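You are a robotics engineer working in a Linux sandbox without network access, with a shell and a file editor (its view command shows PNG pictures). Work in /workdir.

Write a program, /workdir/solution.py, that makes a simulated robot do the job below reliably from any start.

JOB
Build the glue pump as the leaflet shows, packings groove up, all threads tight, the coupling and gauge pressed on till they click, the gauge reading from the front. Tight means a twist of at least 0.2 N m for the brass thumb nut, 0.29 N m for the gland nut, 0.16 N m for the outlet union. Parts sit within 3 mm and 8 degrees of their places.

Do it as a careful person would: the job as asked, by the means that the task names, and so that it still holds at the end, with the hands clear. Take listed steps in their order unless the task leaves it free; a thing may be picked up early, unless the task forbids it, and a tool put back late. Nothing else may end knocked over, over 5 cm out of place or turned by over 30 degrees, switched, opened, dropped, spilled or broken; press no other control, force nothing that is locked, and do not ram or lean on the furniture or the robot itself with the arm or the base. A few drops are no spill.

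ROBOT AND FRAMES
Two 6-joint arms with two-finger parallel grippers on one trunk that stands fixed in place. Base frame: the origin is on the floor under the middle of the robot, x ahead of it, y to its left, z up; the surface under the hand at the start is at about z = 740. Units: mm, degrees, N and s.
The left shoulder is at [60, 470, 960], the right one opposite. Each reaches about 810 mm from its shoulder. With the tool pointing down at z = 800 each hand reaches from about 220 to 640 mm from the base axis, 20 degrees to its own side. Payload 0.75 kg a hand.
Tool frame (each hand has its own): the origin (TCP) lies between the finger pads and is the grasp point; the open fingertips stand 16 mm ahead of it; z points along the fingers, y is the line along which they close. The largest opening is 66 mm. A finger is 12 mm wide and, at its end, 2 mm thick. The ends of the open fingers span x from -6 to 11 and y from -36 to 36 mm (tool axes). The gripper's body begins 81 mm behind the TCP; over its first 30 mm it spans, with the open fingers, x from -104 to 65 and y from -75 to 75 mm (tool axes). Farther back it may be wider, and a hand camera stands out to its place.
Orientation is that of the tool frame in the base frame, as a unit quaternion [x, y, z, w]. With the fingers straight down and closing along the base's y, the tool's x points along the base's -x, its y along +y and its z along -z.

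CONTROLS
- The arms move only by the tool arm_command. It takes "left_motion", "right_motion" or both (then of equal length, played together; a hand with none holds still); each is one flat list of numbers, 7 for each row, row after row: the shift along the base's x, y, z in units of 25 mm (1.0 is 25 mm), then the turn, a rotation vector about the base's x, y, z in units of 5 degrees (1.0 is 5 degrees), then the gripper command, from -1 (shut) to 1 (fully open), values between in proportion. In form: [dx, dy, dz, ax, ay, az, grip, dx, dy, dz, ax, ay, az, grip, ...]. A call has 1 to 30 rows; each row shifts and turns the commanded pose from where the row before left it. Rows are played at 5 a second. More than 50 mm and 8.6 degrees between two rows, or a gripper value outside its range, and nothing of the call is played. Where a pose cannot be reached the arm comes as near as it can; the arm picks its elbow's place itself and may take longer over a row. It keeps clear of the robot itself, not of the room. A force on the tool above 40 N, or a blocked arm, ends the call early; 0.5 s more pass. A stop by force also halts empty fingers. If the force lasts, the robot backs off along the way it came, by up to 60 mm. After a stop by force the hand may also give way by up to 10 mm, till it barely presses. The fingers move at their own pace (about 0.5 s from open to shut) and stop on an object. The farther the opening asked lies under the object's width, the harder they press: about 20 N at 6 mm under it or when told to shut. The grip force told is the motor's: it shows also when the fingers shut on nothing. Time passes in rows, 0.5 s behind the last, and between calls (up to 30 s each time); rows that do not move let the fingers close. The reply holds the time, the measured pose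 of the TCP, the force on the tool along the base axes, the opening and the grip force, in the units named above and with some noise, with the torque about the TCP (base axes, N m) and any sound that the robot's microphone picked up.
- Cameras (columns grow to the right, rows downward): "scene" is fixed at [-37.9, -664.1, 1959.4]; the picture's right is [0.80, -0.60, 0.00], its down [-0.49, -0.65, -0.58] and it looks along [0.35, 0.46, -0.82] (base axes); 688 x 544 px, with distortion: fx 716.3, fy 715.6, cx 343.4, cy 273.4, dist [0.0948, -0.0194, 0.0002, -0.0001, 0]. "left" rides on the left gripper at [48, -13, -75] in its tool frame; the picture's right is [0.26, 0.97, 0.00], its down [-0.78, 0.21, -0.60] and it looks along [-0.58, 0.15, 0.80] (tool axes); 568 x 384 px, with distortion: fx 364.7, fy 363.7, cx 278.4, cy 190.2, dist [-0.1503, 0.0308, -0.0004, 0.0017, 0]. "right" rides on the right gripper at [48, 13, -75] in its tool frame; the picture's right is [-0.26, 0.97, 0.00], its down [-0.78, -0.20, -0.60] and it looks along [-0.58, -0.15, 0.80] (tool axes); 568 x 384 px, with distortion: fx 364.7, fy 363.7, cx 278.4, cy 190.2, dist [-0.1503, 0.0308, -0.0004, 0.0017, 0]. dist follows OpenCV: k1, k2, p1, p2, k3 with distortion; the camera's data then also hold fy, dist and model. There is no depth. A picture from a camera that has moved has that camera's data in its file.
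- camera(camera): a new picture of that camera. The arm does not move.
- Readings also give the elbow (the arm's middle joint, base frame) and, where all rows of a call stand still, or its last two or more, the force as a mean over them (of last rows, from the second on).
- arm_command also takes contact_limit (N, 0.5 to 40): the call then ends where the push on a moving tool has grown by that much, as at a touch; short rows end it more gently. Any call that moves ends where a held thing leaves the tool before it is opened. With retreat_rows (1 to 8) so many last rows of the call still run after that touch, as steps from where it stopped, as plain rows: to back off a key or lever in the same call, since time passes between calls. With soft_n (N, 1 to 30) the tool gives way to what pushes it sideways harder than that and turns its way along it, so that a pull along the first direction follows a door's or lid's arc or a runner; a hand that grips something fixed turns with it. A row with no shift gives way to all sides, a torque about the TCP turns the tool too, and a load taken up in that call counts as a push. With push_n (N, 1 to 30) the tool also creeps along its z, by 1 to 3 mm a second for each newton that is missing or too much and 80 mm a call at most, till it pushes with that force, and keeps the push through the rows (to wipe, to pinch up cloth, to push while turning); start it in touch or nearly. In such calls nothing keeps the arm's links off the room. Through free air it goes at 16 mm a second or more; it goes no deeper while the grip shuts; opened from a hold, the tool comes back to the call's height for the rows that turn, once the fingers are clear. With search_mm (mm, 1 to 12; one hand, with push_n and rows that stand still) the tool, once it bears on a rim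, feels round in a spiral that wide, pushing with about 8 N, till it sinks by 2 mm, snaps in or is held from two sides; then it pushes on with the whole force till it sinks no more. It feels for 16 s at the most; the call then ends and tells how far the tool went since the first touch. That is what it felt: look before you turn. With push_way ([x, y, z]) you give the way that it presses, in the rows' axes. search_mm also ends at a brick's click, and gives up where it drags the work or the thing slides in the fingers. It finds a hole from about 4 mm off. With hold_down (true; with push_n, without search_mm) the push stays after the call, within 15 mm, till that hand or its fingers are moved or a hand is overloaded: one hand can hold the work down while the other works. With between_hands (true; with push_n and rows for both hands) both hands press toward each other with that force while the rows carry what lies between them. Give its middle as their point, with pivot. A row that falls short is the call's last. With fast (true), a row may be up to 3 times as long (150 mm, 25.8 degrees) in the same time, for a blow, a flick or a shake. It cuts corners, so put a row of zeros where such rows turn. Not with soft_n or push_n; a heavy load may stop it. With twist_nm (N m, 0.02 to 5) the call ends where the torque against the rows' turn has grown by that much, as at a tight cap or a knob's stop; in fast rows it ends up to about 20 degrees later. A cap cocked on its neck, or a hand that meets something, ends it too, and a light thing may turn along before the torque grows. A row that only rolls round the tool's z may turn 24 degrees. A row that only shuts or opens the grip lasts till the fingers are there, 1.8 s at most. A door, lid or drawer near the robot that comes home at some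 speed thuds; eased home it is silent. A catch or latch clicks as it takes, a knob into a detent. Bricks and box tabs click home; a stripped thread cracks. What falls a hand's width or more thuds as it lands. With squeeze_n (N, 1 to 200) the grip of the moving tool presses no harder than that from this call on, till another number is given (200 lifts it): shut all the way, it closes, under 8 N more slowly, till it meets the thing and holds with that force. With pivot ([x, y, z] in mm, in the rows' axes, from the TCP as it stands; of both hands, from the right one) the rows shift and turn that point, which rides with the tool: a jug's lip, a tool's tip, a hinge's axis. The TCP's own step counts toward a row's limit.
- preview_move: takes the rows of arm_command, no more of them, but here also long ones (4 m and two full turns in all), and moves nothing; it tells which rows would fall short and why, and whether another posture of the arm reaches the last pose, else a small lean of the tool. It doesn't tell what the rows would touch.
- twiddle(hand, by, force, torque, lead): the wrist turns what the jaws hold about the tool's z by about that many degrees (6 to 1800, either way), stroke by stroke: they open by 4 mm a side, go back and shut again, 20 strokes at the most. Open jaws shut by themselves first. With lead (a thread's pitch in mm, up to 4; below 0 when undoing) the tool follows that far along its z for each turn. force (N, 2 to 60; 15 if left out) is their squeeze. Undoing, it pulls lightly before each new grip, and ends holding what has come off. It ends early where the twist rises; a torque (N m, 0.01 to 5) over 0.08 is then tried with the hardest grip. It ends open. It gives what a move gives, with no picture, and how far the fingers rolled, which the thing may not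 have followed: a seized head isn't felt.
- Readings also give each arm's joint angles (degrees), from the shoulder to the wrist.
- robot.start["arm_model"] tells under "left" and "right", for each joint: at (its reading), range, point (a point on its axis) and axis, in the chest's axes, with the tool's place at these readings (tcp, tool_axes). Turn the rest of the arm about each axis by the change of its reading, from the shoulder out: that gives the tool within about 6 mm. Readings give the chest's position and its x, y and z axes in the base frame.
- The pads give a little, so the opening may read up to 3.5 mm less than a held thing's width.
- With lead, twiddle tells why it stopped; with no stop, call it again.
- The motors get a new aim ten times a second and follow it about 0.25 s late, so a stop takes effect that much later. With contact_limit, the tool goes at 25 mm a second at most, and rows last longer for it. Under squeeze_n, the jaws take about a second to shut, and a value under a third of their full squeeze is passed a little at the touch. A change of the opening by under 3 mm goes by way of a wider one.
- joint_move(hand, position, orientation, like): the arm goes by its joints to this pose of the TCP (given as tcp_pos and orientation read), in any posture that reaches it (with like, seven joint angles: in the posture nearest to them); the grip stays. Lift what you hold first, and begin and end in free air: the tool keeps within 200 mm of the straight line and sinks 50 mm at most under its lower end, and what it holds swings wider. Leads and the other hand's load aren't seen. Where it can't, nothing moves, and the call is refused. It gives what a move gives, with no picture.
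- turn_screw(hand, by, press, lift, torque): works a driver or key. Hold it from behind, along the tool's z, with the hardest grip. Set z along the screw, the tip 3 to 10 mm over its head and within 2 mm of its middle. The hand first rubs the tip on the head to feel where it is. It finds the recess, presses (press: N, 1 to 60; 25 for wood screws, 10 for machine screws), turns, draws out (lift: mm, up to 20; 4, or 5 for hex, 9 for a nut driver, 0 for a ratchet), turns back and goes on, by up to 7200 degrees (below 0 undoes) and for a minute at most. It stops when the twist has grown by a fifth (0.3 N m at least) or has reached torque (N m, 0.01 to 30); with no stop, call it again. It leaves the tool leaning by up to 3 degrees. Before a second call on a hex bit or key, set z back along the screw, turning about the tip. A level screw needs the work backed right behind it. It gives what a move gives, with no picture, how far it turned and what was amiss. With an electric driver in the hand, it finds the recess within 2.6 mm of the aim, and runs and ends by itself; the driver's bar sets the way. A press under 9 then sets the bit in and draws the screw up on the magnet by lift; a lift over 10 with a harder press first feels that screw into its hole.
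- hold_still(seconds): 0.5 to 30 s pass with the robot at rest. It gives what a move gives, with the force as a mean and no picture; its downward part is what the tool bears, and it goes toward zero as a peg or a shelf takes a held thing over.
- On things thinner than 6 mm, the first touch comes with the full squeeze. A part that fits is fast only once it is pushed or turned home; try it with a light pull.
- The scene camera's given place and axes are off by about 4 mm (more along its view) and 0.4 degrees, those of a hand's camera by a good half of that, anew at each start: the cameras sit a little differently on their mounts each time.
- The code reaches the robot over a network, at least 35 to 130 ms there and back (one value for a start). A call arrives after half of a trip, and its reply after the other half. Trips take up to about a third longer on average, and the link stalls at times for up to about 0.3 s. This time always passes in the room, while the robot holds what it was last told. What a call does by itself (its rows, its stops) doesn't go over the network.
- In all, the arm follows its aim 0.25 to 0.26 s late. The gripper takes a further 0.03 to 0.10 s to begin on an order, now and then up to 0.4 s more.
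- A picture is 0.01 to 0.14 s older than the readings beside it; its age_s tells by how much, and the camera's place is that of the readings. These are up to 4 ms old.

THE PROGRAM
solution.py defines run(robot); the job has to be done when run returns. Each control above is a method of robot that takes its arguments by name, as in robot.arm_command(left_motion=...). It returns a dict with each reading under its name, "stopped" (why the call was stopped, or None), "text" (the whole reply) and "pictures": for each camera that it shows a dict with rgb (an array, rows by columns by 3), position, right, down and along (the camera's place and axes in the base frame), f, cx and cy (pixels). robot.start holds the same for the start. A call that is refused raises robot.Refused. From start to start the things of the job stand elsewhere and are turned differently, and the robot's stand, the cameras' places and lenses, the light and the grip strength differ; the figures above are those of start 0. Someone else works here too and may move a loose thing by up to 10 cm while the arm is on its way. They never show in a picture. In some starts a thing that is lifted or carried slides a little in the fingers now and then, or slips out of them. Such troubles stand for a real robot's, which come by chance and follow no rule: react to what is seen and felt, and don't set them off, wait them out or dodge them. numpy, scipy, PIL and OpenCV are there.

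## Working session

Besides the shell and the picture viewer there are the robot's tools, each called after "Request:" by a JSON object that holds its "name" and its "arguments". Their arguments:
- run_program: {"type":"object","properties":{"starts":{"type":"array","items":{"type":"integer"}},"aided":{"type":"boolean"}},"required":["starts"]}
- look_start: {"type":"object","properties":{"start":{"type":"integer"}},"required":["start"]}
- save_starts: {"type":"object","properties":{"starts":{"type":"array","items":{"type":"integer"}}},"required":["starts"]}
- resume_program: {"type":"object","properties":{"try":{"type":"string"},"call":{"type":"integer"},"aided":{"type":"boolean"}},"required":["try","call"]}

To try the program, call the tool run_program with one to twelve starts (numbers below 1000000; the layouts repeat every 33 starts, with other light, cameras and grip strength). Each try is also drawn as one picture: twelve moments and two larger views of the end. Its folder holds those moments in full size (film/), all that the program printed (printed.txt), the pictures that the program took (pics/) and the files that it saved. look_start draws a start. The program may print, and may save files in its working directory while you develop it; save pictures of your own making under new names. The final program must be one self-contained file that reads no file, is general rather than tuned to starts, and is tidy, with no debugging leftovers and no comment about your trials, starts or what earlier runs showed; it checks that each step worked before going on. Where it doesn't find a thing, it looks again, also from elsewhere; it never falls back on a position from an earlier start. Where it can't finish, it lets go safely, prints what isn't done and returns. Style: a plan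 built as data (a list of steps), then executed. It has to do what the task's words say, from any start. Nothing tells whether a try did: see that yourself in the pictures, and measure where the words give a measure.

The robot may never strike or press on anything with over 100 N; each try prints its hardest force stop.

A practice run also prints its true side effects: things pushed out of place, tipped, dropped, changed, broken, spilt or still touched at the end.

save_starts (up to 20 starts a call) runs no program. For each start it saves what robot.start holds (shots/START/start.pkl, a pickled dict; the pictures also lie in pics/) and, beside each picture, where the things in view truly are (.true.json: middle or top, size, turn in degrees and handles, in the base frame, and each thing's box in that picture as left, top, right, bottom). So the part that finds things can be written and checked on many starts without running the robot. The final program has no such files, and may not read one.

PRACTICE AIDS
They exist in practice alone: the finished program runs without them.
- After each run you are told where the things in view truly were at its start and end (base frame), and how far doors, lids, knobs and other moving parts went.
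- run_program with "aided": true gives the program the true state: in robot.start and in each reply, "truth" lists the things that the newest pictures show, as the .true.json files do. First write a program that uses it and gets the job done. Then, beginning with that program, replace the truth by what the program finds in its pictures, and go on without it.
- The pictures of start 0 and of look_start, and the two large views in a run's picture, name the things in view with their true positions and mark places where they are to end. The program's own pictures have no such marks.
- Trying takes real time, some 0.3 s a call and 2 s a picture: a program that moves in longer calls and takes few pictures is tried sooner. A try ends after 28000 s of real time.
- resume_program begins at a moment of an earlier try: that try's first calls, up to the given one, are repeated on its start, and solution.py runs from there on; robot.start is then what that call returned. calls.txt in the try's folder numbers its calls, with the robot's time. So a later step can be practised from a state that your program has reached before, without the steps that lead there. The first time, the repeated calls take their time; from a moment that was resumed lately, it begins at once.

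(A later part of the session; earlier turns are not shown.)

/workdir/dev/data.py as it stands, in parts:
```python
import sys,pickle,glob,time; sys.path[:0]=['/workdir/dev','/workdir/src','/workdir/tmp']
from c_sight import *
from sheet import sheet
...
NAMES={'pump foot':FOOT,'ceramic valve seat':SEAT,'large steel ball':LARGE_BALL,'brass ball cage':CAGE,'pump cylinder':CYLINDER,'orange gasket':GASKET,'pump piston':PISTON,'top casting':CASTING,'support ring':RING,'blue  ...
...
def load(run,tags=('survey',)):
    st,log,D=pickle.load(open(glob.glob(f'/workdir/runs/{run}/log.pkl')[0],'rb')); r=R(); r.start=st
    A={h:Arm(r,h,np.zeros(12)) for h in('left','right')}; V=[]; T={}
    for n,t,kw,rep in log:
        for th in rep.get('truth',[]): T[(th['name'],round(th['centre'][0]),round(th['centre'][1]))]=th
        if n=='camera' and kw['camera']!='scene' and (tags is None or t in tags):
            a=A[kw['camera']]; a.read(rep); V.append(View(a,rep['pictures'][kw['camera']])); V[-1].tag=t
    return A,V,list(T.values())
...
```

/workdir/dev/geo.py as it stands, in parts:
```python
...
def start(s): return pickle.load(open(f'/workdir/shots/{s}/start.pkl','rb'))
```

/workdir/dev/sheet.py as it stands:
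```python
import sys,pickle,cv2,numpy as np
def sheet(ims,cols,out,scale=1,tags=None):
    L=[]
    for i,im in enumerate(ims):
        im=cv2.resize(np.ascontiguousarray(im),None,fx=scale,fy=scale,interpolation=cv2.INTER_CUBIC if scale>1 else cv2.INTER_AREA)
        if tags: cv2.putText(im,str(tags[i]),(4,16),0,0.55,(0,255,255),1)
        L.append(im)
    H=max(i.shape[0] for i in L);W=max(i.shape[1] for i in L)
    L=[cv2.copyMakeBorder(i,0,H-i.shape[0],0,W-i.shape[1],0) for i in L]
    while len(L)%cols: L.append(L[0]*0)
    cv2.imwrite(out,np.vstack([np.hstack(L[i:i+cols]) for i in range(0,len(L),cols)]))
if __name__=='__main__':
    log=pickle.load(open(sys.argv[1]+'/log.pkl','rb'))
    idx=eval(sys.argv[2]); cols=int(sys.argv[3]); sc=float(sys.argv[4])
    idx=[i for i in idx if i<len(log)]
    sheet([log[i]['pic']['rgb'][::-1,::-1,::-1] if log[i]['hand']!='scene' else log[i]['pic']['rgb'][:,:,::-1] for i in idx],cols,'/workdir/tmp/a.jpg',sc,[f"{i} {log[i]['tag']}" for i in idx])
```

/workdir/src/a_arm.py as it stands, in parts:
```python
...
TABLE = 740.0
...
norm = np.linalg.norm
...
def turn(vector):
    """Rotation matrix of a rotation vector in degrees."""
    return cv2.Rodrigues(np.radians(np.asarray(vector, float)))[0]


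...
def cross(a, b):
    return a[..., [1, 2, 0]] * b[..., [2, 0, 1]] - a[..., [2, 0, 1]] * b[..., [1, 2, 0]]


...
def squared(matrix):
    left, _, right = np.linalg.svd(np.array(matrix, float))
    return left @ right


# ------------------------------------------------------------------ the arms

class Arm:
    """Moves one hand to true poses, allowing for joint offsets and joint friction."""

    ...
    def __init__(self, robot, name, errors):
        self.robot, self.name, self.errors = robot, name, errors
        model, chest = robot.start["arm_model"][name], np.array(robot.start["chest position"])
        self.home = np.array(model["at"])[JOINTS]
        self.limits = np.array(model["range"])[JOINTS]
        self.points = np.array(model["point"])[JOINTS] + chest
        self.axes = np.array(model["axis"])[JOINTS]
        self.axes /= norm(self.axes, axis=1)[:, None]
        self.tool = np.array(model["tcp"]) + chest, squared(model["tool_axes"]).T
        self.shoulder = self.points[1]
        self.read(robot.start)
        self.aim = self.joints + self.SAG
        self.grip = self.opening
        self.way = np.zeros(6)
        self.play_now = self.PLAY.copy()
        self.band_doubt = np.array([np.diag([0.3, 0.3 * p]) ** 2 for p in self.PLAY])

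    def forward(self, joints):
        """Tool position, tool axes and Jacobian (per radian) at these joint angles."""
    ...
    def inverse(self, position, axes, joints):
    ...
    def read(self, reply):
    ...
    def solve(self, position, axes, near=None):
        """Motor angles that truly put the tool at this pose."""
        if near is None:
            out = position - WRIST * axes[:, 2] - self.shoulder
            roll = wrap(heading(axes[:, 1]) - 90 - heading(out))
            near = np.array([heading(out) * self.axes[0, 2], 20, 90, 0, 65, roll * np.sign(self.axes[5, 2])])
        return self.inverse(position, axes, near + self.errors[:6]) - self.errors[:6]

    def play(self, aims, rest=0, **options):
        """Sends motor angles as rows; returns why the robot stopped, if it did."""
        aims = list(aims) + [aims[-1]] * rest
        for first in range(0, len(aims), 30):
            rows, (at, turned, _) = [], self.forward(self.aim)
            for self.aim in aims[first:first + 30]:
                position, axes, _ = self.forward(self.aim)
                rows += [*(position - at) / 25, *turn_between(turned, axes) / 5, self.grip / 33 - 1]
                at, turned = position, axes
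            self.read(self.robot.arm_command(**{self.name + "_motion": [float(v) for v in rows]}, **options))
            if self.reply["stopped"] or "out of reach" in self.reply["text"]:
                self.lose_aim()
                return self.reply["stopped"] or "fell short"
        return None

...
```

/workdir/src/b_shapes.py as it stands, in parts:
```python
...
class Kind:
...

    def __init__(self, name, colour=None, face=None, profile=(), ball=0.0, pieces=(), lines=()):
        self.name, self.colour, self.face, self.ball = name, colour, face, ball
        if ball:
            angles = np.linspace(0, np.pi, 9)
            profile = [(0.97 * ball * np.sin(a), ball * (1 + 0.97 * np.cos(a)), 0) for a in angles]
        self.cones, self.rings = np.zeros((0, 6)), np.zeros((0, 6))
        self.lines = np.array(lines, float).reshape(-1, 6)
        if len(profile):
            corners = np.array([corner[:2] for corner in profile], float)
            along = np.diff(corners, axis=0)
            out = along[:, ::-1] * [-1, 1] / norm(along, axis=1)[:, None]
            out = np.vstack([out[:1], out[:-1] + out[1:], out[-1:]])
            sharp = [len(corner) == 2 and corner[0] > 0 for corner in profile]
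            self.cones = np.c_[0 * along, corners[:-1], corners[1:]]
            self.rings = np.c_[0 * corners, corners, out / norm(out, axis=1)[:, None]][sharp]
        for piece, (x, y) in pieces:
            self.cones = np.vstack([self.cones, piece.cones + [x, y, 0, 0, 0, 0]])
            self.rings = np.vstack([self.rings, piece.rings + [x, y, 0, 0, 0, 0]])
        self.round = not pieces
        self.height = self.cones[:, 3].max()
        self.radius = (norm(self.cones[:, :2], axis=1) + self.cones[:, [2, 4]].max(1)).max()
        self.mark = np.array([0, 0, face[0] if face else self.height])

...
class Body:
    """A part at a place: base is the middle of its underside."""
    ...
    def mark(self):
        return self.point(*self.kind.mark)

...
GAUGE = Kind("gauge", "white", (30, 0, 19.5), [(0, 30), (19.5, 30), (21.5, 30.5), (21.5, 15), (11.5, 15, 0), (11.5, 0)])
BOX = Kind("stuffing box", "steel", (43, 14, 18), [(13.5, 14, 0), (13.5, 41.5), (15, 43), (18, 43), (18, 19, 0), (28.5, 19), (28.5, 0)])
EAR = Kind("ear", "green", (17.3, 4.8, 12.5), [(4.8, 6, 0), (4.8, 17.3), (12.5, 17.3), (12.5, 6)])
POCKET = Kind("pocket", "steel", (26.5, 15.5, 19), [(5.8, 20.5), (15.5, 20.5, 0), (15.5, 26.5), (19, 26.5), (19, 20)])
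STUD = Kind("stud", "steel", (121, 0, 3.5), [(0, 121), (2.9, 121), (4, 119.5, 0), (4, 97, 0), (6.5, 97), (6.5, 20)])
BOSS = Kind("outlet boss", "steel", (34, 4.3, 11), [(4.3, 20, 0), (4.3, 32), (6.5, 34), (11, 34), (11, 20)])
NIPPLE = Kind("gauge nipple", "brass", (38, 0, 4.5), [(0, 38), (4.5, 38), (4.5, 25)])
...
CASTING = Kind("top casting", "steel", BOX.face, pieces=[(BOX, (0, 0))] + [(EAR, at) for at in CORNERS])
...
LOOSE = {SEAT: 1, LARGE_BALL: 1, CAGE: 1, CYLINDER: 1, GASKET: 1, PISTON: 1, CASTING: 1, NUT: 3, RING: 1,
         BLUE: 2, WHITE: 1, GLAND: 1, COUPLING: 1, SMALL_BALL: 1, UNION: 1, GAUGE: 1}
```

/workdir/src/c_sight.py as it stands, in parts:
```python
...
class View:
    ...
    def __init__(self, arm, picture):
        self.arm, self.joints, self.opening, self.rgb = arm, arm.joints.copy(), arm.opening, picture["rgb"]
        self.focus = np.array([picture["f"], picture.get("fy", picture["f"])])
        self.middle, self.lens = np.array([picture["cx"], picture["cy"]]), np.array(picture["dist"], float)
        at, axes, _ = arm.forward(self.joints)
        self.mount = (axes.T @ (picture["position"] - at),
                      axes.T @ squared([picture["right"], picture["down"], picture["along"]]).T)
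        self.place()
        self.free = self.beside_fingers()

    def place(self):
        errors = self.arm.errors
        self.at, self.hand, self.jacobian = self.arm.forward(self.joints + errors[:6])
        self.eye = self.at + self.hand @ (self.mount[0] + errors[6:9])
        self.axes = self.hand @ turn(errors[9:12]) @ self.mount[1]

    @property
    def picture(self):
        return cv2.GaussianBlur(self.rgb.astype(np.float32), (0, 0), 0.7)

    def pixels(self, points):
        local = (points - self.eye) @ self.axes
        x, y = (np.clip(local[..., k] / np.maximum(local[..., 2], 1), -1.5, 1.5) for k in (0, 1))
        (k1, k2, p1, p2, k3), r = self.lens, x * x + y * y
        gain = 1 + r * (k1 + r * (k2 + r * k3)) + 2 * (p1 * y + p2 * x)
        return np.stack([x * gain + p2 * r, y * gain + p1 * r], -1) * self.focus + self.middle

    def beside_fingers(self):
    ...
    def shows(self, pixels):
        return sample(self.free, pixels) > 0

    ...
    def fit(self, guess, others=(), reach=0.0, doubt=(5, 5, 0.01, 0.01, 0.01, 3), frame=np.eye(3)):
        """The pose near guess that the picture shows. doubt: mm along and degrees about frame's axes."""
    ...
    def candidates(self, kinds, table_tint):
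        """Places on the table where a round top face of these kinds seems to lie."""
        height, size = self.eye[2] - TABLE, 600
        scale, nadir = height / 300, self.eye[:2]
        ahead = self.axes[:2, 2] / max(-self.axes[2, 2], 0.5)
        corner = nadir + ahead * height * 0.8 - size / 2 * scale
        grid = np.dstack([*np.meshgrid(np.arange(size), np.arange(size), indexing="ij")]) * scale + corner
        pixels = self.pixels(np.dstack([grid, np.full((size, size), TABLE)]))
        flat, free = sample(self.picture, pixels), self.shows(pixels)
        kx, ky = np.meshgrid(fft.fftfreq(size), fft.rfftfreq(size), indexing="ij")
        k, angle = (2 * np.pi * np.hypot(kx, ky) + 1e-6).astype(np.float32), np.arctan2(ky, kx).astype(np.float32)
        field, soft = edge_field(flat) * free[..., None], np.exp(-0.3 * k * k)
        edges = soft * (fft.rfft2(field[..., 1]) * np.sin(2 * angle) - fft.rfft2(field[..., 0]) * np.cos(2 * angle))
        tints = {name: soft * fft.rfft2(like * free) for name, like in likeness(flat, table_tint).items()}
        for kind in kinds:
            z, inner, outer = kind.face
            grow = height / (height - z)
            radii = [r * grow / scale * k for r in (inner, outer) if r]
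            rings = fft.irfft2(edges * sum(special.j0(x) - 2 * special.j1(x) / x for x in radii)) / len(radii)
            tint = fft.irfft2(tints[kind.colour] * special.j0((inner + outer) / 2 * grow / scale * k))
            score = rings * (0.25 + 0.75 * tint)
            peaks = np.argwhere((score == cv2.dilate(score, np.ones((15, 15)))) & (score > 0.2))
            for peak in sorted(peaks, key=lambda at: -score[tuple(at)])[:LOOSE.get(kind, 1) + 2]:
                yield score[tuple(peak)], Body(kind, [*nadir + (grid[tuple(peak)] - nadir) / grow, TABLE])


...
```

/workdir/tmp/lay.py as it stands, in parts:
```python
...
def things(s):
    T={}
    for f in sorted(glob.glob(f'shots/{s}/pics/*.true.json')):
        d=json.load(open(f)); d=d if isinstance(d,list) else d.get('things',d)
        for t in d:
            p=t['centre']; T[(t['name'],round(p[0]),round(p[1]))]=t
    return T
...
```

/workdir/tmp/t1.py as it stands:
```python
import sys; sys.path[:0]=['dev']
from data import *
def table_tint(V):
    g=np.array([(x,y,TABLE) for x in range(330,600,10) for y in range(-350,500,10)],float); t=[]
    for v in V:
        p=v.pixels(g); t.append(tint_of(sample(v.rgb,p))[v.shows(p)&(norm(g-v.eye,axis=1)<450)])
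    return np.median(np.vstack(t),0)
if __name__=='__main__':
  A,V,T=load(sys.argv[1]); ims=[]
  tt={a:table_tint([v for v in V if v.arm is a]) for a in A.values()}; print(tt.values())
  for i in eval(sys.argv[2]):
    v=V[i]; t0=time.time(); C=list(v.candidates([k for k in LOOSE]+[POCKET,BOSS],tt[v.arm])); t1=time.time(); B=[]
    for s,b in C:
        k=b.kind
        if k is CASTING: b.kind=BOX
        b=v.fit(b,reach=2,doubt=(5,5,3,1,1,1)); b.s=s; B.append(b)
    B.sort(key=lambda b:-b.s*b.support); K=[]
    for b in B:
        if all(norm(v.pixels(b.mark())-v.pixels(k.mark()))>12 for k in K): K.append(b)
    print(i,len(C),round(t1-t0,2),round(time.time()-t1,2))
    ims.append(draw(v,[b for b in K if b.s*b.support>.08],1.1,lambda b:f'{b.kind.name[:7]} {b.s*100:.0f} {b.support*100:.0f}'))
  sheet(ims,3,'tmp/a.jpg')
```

View /workdir/tmp/a.jpg

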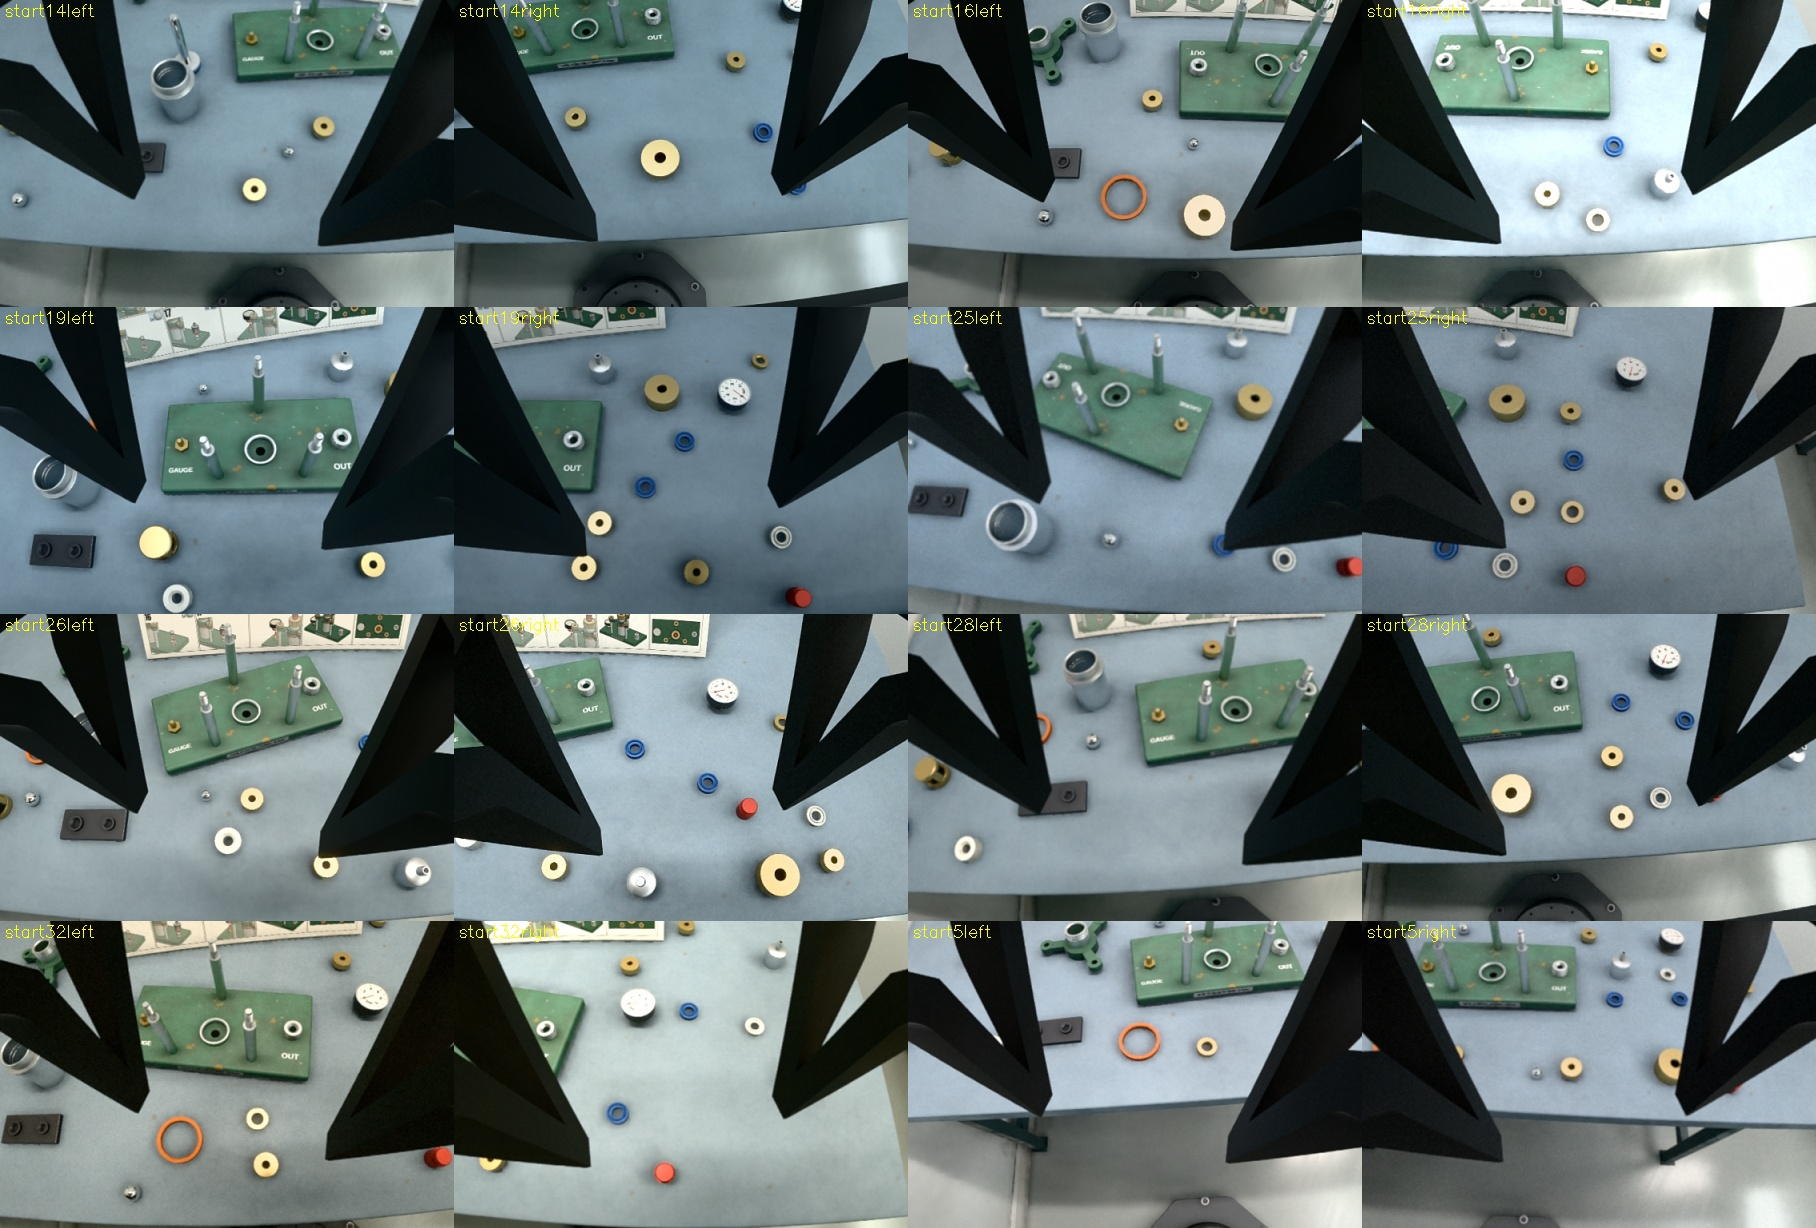

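```bash
cd /workdir && python3 - <<'E'
import re
s=open('src/c_sight.py').read()
old=s[s.index("        self.arm, self.joints, self.opening, self.rgb"):s.index("    @property")]
new='''        self.arm, self.opening, self.rgb = arm, arm.opening, picture["rgb"]
        self.focus = np.array([picture["f"], picture.get("fy", picture["f"])])
        self.middle, self.lens = np.array([picture["cx"], picture["cy"]]), np.array(picture["dist"], float)
        hand = camera_axes(picture) @ arm.mount[1].T
        self.joints = arm.inverse(picture["position"] - hand @ arm.mount[0], hand, arm.joints)
        self.place()
        self.free = self.beside_fingers()

    def place(self):
        errors, mount = self.arm.errors, self.arm.mount
        self.at, self.hand, self.jacobian = self.arm.forward(self.joints + errors[:6])
        self.eye = self.at + self.hand @ (mount[0] + errors[6:9])
        self.axes = self.hand @ turn(errors[9:12]) @ mount[1]

'''
open('src/c_sight.py','w').write(s.replace(old,new))
s=open('src/a_arm.py').read()
s=s.replace('''        self.read(robot.start)
''','''        self.read(robot.start)
        (at, axes, _), picture = self.forward(self.joints), robot.start["pictures"][name]
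        self.mount = axes.T @ (picture["position"] - at), axes.T @ camera_axes(picture)
''').replace('''    return left @ right

''','''    return left @ right


def camera_axes(picture):
    return squared([picture["right"], picture["down"], picture["along"]]).T

''').replace("self.grip / 33 - 1]","np.clip(self.grip / 33 - 1, -1, 1)]")
open('src/a_arm.py','w').write(s)
s=open('dev/data.py').read()
s=s.replace("a=A[kw['camera']]; a.read(rep);","a=A[kw['camera']];").replace("        if n=='camera' and","        if 'left_tcp_pos' in rep:\n            for a in A.values(): a.read(rep)\n        if n=='camera' and")
open('dev/data.py','w').write(s)
E
python3 tmp/t1.py 014_start19 "[1,2,3,4,6,10,11,12,13]"
```

```text
dict_values([array([-0.18,  0.09], dtype=float32), array([-0.18,  0.1 ], dtype=float32)])
1 51 0.58 0.5
2 52 0.55 0.5
3 47 0.53 0.46
4 39 0.53 0.39
6 28 0.53 0.28
10 41 0.54 0.38
11 51 0.56 0.53
12 50 0.53 0.51
13 52 0.54 0.5
```

View /workdir/tmp/a.jpg

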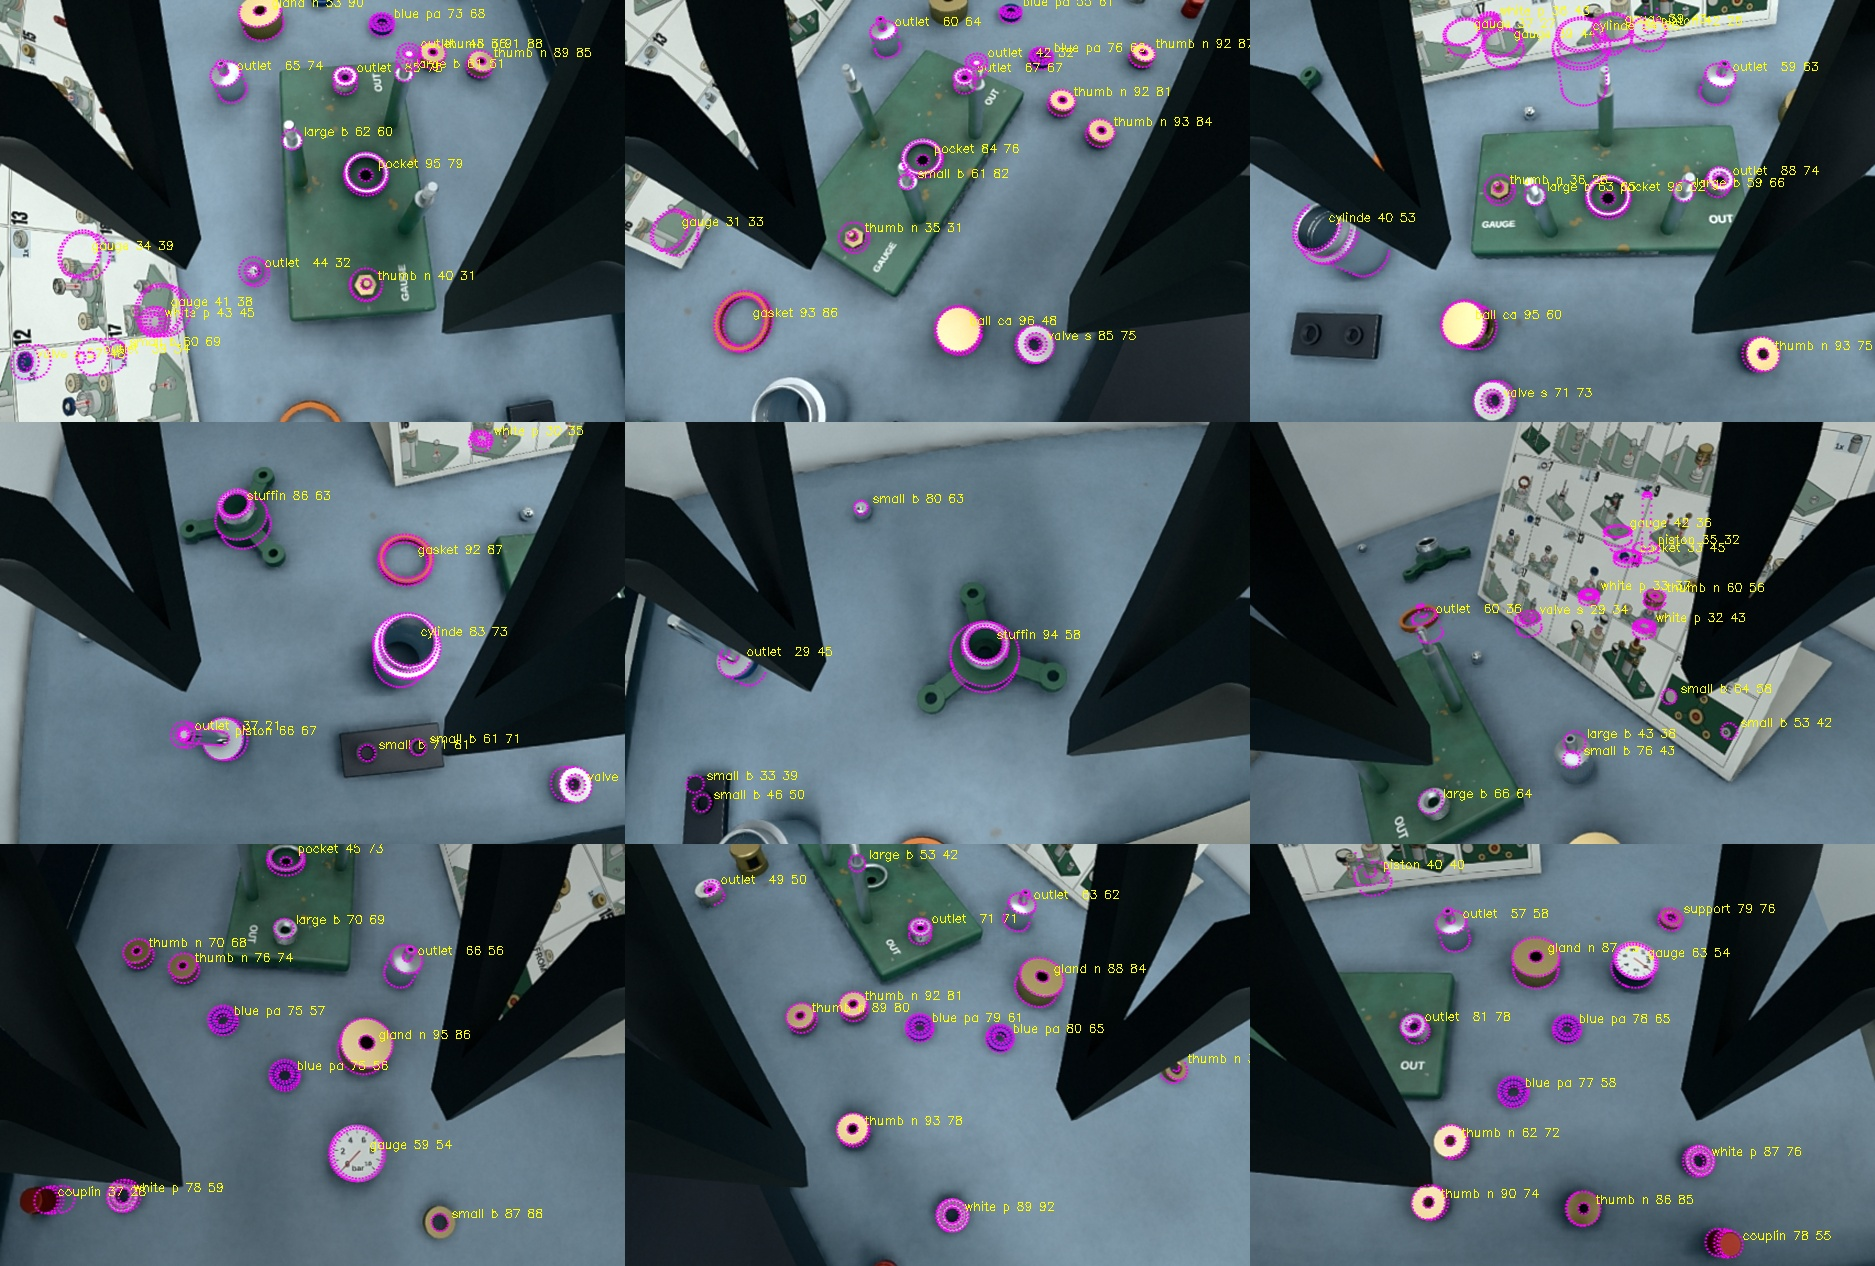

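```bash
cd /workdir && python3 - <<'E'
import pickle,numpy as np,sys
sys.path[:0]=['tmp']
from lay import things
C=[];Z=set()
for s in range(33):
    st=pickle.load(open(f'shots/{s}/start.pkl','rb')); C.append(np.r_[st['chest position'],np.ravel(st['chest axes'])])
    for (n,x,y),t in things(s).items(): Z.add((n,t['centre'][2],tuple(t['size'])))
C=np.array(C); np.set_printoptions(suppress=True,precision=4,linewidth=170); print(C.min(0),C.max(0))
for z in sorted(Z): print(z,end='; ')
E
cat > src/d_world.py <<'E'
from c_sight import *


# ------------------------------------------------------------------ the table

class Sighting:
    """Where one picture showed a part, kept in the camera's frame so that calibration can move it."""

    def __init__(self, view, body, merit, landmark=None):
        self.view, self.kind, self.merit, self.landmark = view, body.kind, merit, landmark
        self.local = (body.mark() - view.eye) @ view.axes

    def ray(self):
        return self.view.axes @ self.local

    def place(self):
        ray = self.ray()
        return self.view.eye + ray * (TABLE + self.kind.mark[2] - self.view.eye[2]) / ray[2] - self.kind.mark


def calibrate(arms, sightings, tolerance):
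    """Fits the arms' joint and camera errors, and the landmarks' places, to the sightings."""
    landmarks = list({id(s.landmark): s.landmark for s in sightings}.values())
    prior = np.tile(np.repeat([2.0, 1.5, 0.4], [6, 3, 3]), 2) ** -2
    for _ in range(3):
        normal = np.diag(np.r_[prior, np.full(2 * len(landmarks), 1e-4)])
        pull = np.r_[-prior * np.concatenate([arm.errors for arm in arms]), np.zeros(2 * len(landmarks))]
        for sighting in sightings:
            view, ray = sighting.view, sighting.ray()
            depth, lever = norm(ray), view.eye + ray - view.at
            sight = np.outer(ray, ray) / depth ** 2
            whiten = (np.eye(3) - sight) / (0.2 + depth / 800) + sight / (depth / 25)
            miss = whiten @ (sighting.landmark.mark() - view.eye - ray)
            rates, first, own = np.zeros((3, len(pull))), 12 * arms.index(view.arm), 24 + 2 * landmarks.index(sighting.landmark)
            rates[:, first:first + 12] = np.c_[np.radians(view.jacobian[:3] + cross(view.jacobian[3:].T, lever).T),
                                               view.hand, np.radians(cross(view.hand.T, ray).T)]
            rates[:, own:own + 2] = -np.eye(3)[:, :2]
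            rates, weight = whiten @ rates, 1 / (1 + miss @ miss / tolerance ** 2)
            normal += weight * rates.T @ rates
            pull += weight * rates.T @ miss
            sighting.miss = miss
        step = np.linalg.solve(normal, pull)
        for arm, change in zip(arms, step[:24].reshape(2, 12)):
            arm.errors += change
        for landmark, change in zip(landmarks, step[24:].reshape(-1, 2)):
            landmark.base[:2] += change
        for view in {s.view for s in sightings}:
            view.place()
    return normal


def gather(sightings, radius):
    """Gives the sightings of one part a common landmark; returns those seen more than once."""
    kept, left = [], [(s, s.place()) for s in sightings]
    while left:
        groups = [[(s, p) for s, p in left if s.kind is seed.kind and norm(p - at) < radius] for seed, at in left]
        group = max(groups, key=lambda members: sum(s.merit for s, _ in members))
        if len(group) < 2:
            break
        landmark = Body(group[0][0].kind, np.median([p for _, p in group], 0))
        for sighting, _ in group:
            sighting.landmark = landmark
            kept.append(sighting)
        left = [(s, p) for s, p in left if not any(s is member for member, _ in group)]
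    return kept
E
python3 - <<'E'
s=open('/workdir/src/c_sight.py').read()
s=s.replace('''            score = rings * (0.25 + 0.75 * tint)
''','''            around = fft.irfft2(tints[kind.ground] * special.j0((outer + 8) * grow / scale * k))
            score = rings * (0.25 + 0.75 * tint) * np.clip(0.2 + 1.3 * around, 0, 1)
''')
open('/workdir/src/c_sight.py','w').write(s)
s=open('/workdir/src/b_shapes.py').read()
s=s.replace("lines=()):","lines=(), ground=\"table\"):").replace("self.name, self.colour, self.face, self.ball = name, colour, face, ball","self.name, self.colour, self.face, self.ball, self.ground = name, colour, face, ball, ground")
s=s.replace("(28.5, 19), (28.5, 0)])","(28.5, 19), (28.5, 0)], ground=\"green\")").replace("(19, 26.5), (19, 20)])","(19, 26.5), (19, 20)], ground=\"green\")").replace("(11, 34), (11, 20)])","(11, 34), (11, 20)], ground=\"green\")")
open('/workdir/src/b_shapes.py','w').write(s)
E
sed -i 's/from c_sight import/from d_world import/' dev/data.py
cat > tmp/t2.py <<'E'
import sys; sys.path[:0]=['dev','tmp']
from data import *; from t1 import table_tint
KINDS=[k for k in LOOSE if k is not CASTING]+[BOX,POCKET,BOSS]
def boot(run,tags=('survey',)):
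    A,V,T=load(run,tags); arms=list(A.values())
    tt={a:table_tint([v for v in V if v.arm is a]) for a in arms}; S=[]
    for v in V:
        B=[]
        for s,b in v.candidates(KINDS,tt[v.arm]):
            if s<.28: continue
            b=v.fit(b,reach=2,doubt=(5,5,4,1,1,1)); B.append((s*b.support*(.6 if b.kind.ball else 1),b))
        B.sort(key=lambda b:-b[0]); K=[]
        for m,b in B:
            if m>.12 and all(norm(v.pixels(b.mark())-v.pixels(k.mark()))>12 for k in K): K.append(b); S.append(Sighting(v,b,m))
    for rad,tol in((30,15),(20,6),(10,3),(5,2)):
        K=gather([s for s in S if s.merit>.25],rad); N=calibrate(arms,K,tol)
    return A,V,T,S,K,N,tt
if __name__=='__main__':
  for run in sys.argv[1:]:
    t0=time.time(); A,V,T,S,K,N,tt=boot('014_start'+run); print('==',run,len(S),len(K),round(time.time()-t0,1))
    sd=np.sqrt(np.diag(np.linalg.inv(N)))
    for i,a in enumerate(A.values()): print(a.errors, sd[12*i:12*i+6])
    print('med miss',np.median([norm(s.miss) for s in K]))
    L={id(s.landmark):s.landmark for s in K}.values(); out=[]
    for l in L:
        t=[t for t in T if NAMES.get(t['name']) is l.kind]
        if t: e=min((l.base[:2]-t['centre'][:2] for t in t),key=norm); out.append(f'{l.kind.name[:6]} {e[0]:.1f},{e[1]:.1f}')
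    print('; '.join(out))
E
python3 tmp/t2.py 19 16 5
```

```text
[ -0.2     -0.2    959.9      1.      -0.0002   0.       0.       1.       0.       0.       0.       1.    ] [  0.2      0.3    960.2      1.       0.       0.       0.0002   1.       0.       0.       0.       1.    ]
('blue packing', 744.0, (26.0, 26.0, 8.0)); ('brass ball cage', 757.0, (37.0, 37.0, 34.0)); ('brass thumb nut', 747.0, (27.0, 27.0, 15.0)); ('ceramic valve seat', 748.0, (30.0, 30.0, 16.0)); ('gland nut', 751.0, (46.0, 46.0, 22.0)); ('large steel ball', 749.0, (19.0, 19.0, 19.0)); ('orange gasket', 744.0, (55.0, 55.0, 8.0)); ('pump cylinder', 778.0, (54.0, 54.0, 76.0)); ('pump foot', 800.0, (244.0, 122.0, 121.0)); ('pump piston', 790.0, (38.0, 38.0, 101.0)); ('red rod coupling', 753.0, (22.0, 22.0, 25.0)); ('small steel ball', 747.0, (14.0, 14.0, 14.0)); ('small steel ball', 755.0, (14.0, 14.0, 14.0)); ('support ring', 744.0, (26.0, 26.0, 8.0)); ('top casting', 761.0, (123.0, 110.0, 43.0)); ('white packing', 744.0, (26.0, 26.0, 8.0)); == 19 91 78 16.6
[-0.57 -0.32  0.05  0.41  1.9   0.37 -0.27  0.36 -0.01  0.13 -0.18 -0.03] [0.1  0.17 0.26 0.07 0.21 0.4 ]
[-0.37 -0.26  0.09  2.    0.6   1.71 -2.28 -0.98  0.57  0.15 -0.35  0.09] [0.11 0.19 0.26 0.09 0.19 0.41]
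med miss 0.4031566347568303
thumb  -3.3,1.6; thumb  -4.1,1.3; gland  -3.1,2.6; suppor -2.2,2.4; blue p -3.0,2.3; thumb  -2.7,1.9; gasket -4.9,2.3; white  -2.8,1.9; blue p -3.4,2.7; valve  -5.1,1.1; piston -6.4,1.0; ball c -4.8,0.8; small  -229.5,203.2
== 16 100 69 17.3
[-0.05 -0.14 -0.16  0.8   0.39  1.7  -1.1   1.23 -0.13  0.16 -0.34 -0.12] [0.11 0.18 0.24 0.08 0.18 0.4 ]
[-0.63 -0.15  0.36  1.33  0.13  2.57 -1.18  0.33  1.58 -0.18 -0.1   0.07] [0.1  0.18 0.29 0.09 0.23 0.41]
med miss 0.4644983330711748
gland  -1.3,0.1; thumb  -1.7,-0.3; thumb  -1.0,-1.3; gasket -0.7,-0.0; thumb  -2.7,-1.2; blue p -2.5,-0.2; valve  0.2,-0.8; ball c -0.6,-1.8; blue p -3.6,-1.0; piston 0.1,-2.4; suppor -2.1,0.1; cylind -0.1,-1.3; white  -2.9,-1.9
== 5 98 67 17.6
[ 0.26  0.04 -0.33 -1.17  1.69 -0.81  0.2  -0.51 -0.49  0.05 -0.1   0.06] [0.11 0.19 0.36 0.07 0.27 0.41]
[ 1.43  0.16 -0.25 -3.78  0.39  1.07  1.41  0.85 -1.18  0.06 -0.33  0.01] [0.13 0.2  0.31 0.09 0.25 0.4 ]
med miss 0.6386705589076326
suppor -3.5,0.3; thumb  -2.4,-1.2; gasket -3.7,0.6; thumb  -3.5,1.0; white  -2.2,-0.2; blue p -3.1,-0.3; thumb  -2.5,0.2; gland  -2.8,-0.9; blue p -3.0,0.2; piston -4.3,1.4; ball c -4.1,2.2; cylind -4.1,0.7; valve  -3.7,1.3; outlet -2.1,-0.7; coupli -2.7,-0.6; gauge -3.7,0.0; small  197.4,-197.3
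```

```bash
cd /workdir && cat > tmp/t3.py <<'E'
import sys; sys.path[:0]=['dev','tmp']
from t2 import *
def truthcal(run,tags=('survey','low')):
    import os
    f=f'tmp/cal_{run}.pkl'
    if not os.path.exists(f):
        A,V,T,S,K,N,tt=boot('014_start'+run,tags); L=list({id(s.landmark):s.landmark for s in K}.values())
        d=[min((l.base[:2]-t['centre'][:2] for t in T if NAMES.get(t['name']) is l.kind),key=norm,default=np.array([99,99])) for l in L]
        pickle.dump(([a.errors for a in A.values()],np.median([x for x in d if norm(x)<12],0),list(tt.values())),open(f,'wb'))
    A,V,T=load('014_start'+run,tags); E,off,tt=pickle.load(open(f,'rb'))
    for a,e,t in zip(A.values(),E,tt): a.errors[:]=e; a.tint=t
    for v in V: v.place()
    return A,V,T,off
if __name__=='__main__':
  ims=[]
  for run in sys.argv[1:]:
    A,V,T,off=truthcal(run); row=[]
    for t in T:
        if 'steel ball' in t['name']:
            c=np.array(t['centre'],float)+[*off,0]; n=0
            for v in sorted(V,key=lambda v:norm(v.eye-c)):
                p=v.pixels(c)
                if v.shows(p[None])[0] and n<5: n+=1; row.append(cv2.getRectSubPix(np.ascontiguousarray(v.rgb[:,:,::-1]),(44,44),tuple(p.astype(float)))[::-1,::-1])
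    ims+=(row+[row[0]*0]*10)[:10]
  sheet(ims,10,'tmp/a.jpg',3.3)
E
(python3 tmp/t3.py 19 16 5 9 14 & python3 tmp/t3.py 25 26 28 32; wait); python3 tmp/t3.py 19 16 5 9 14 25 26 28 32
```

```text
(no output)
```

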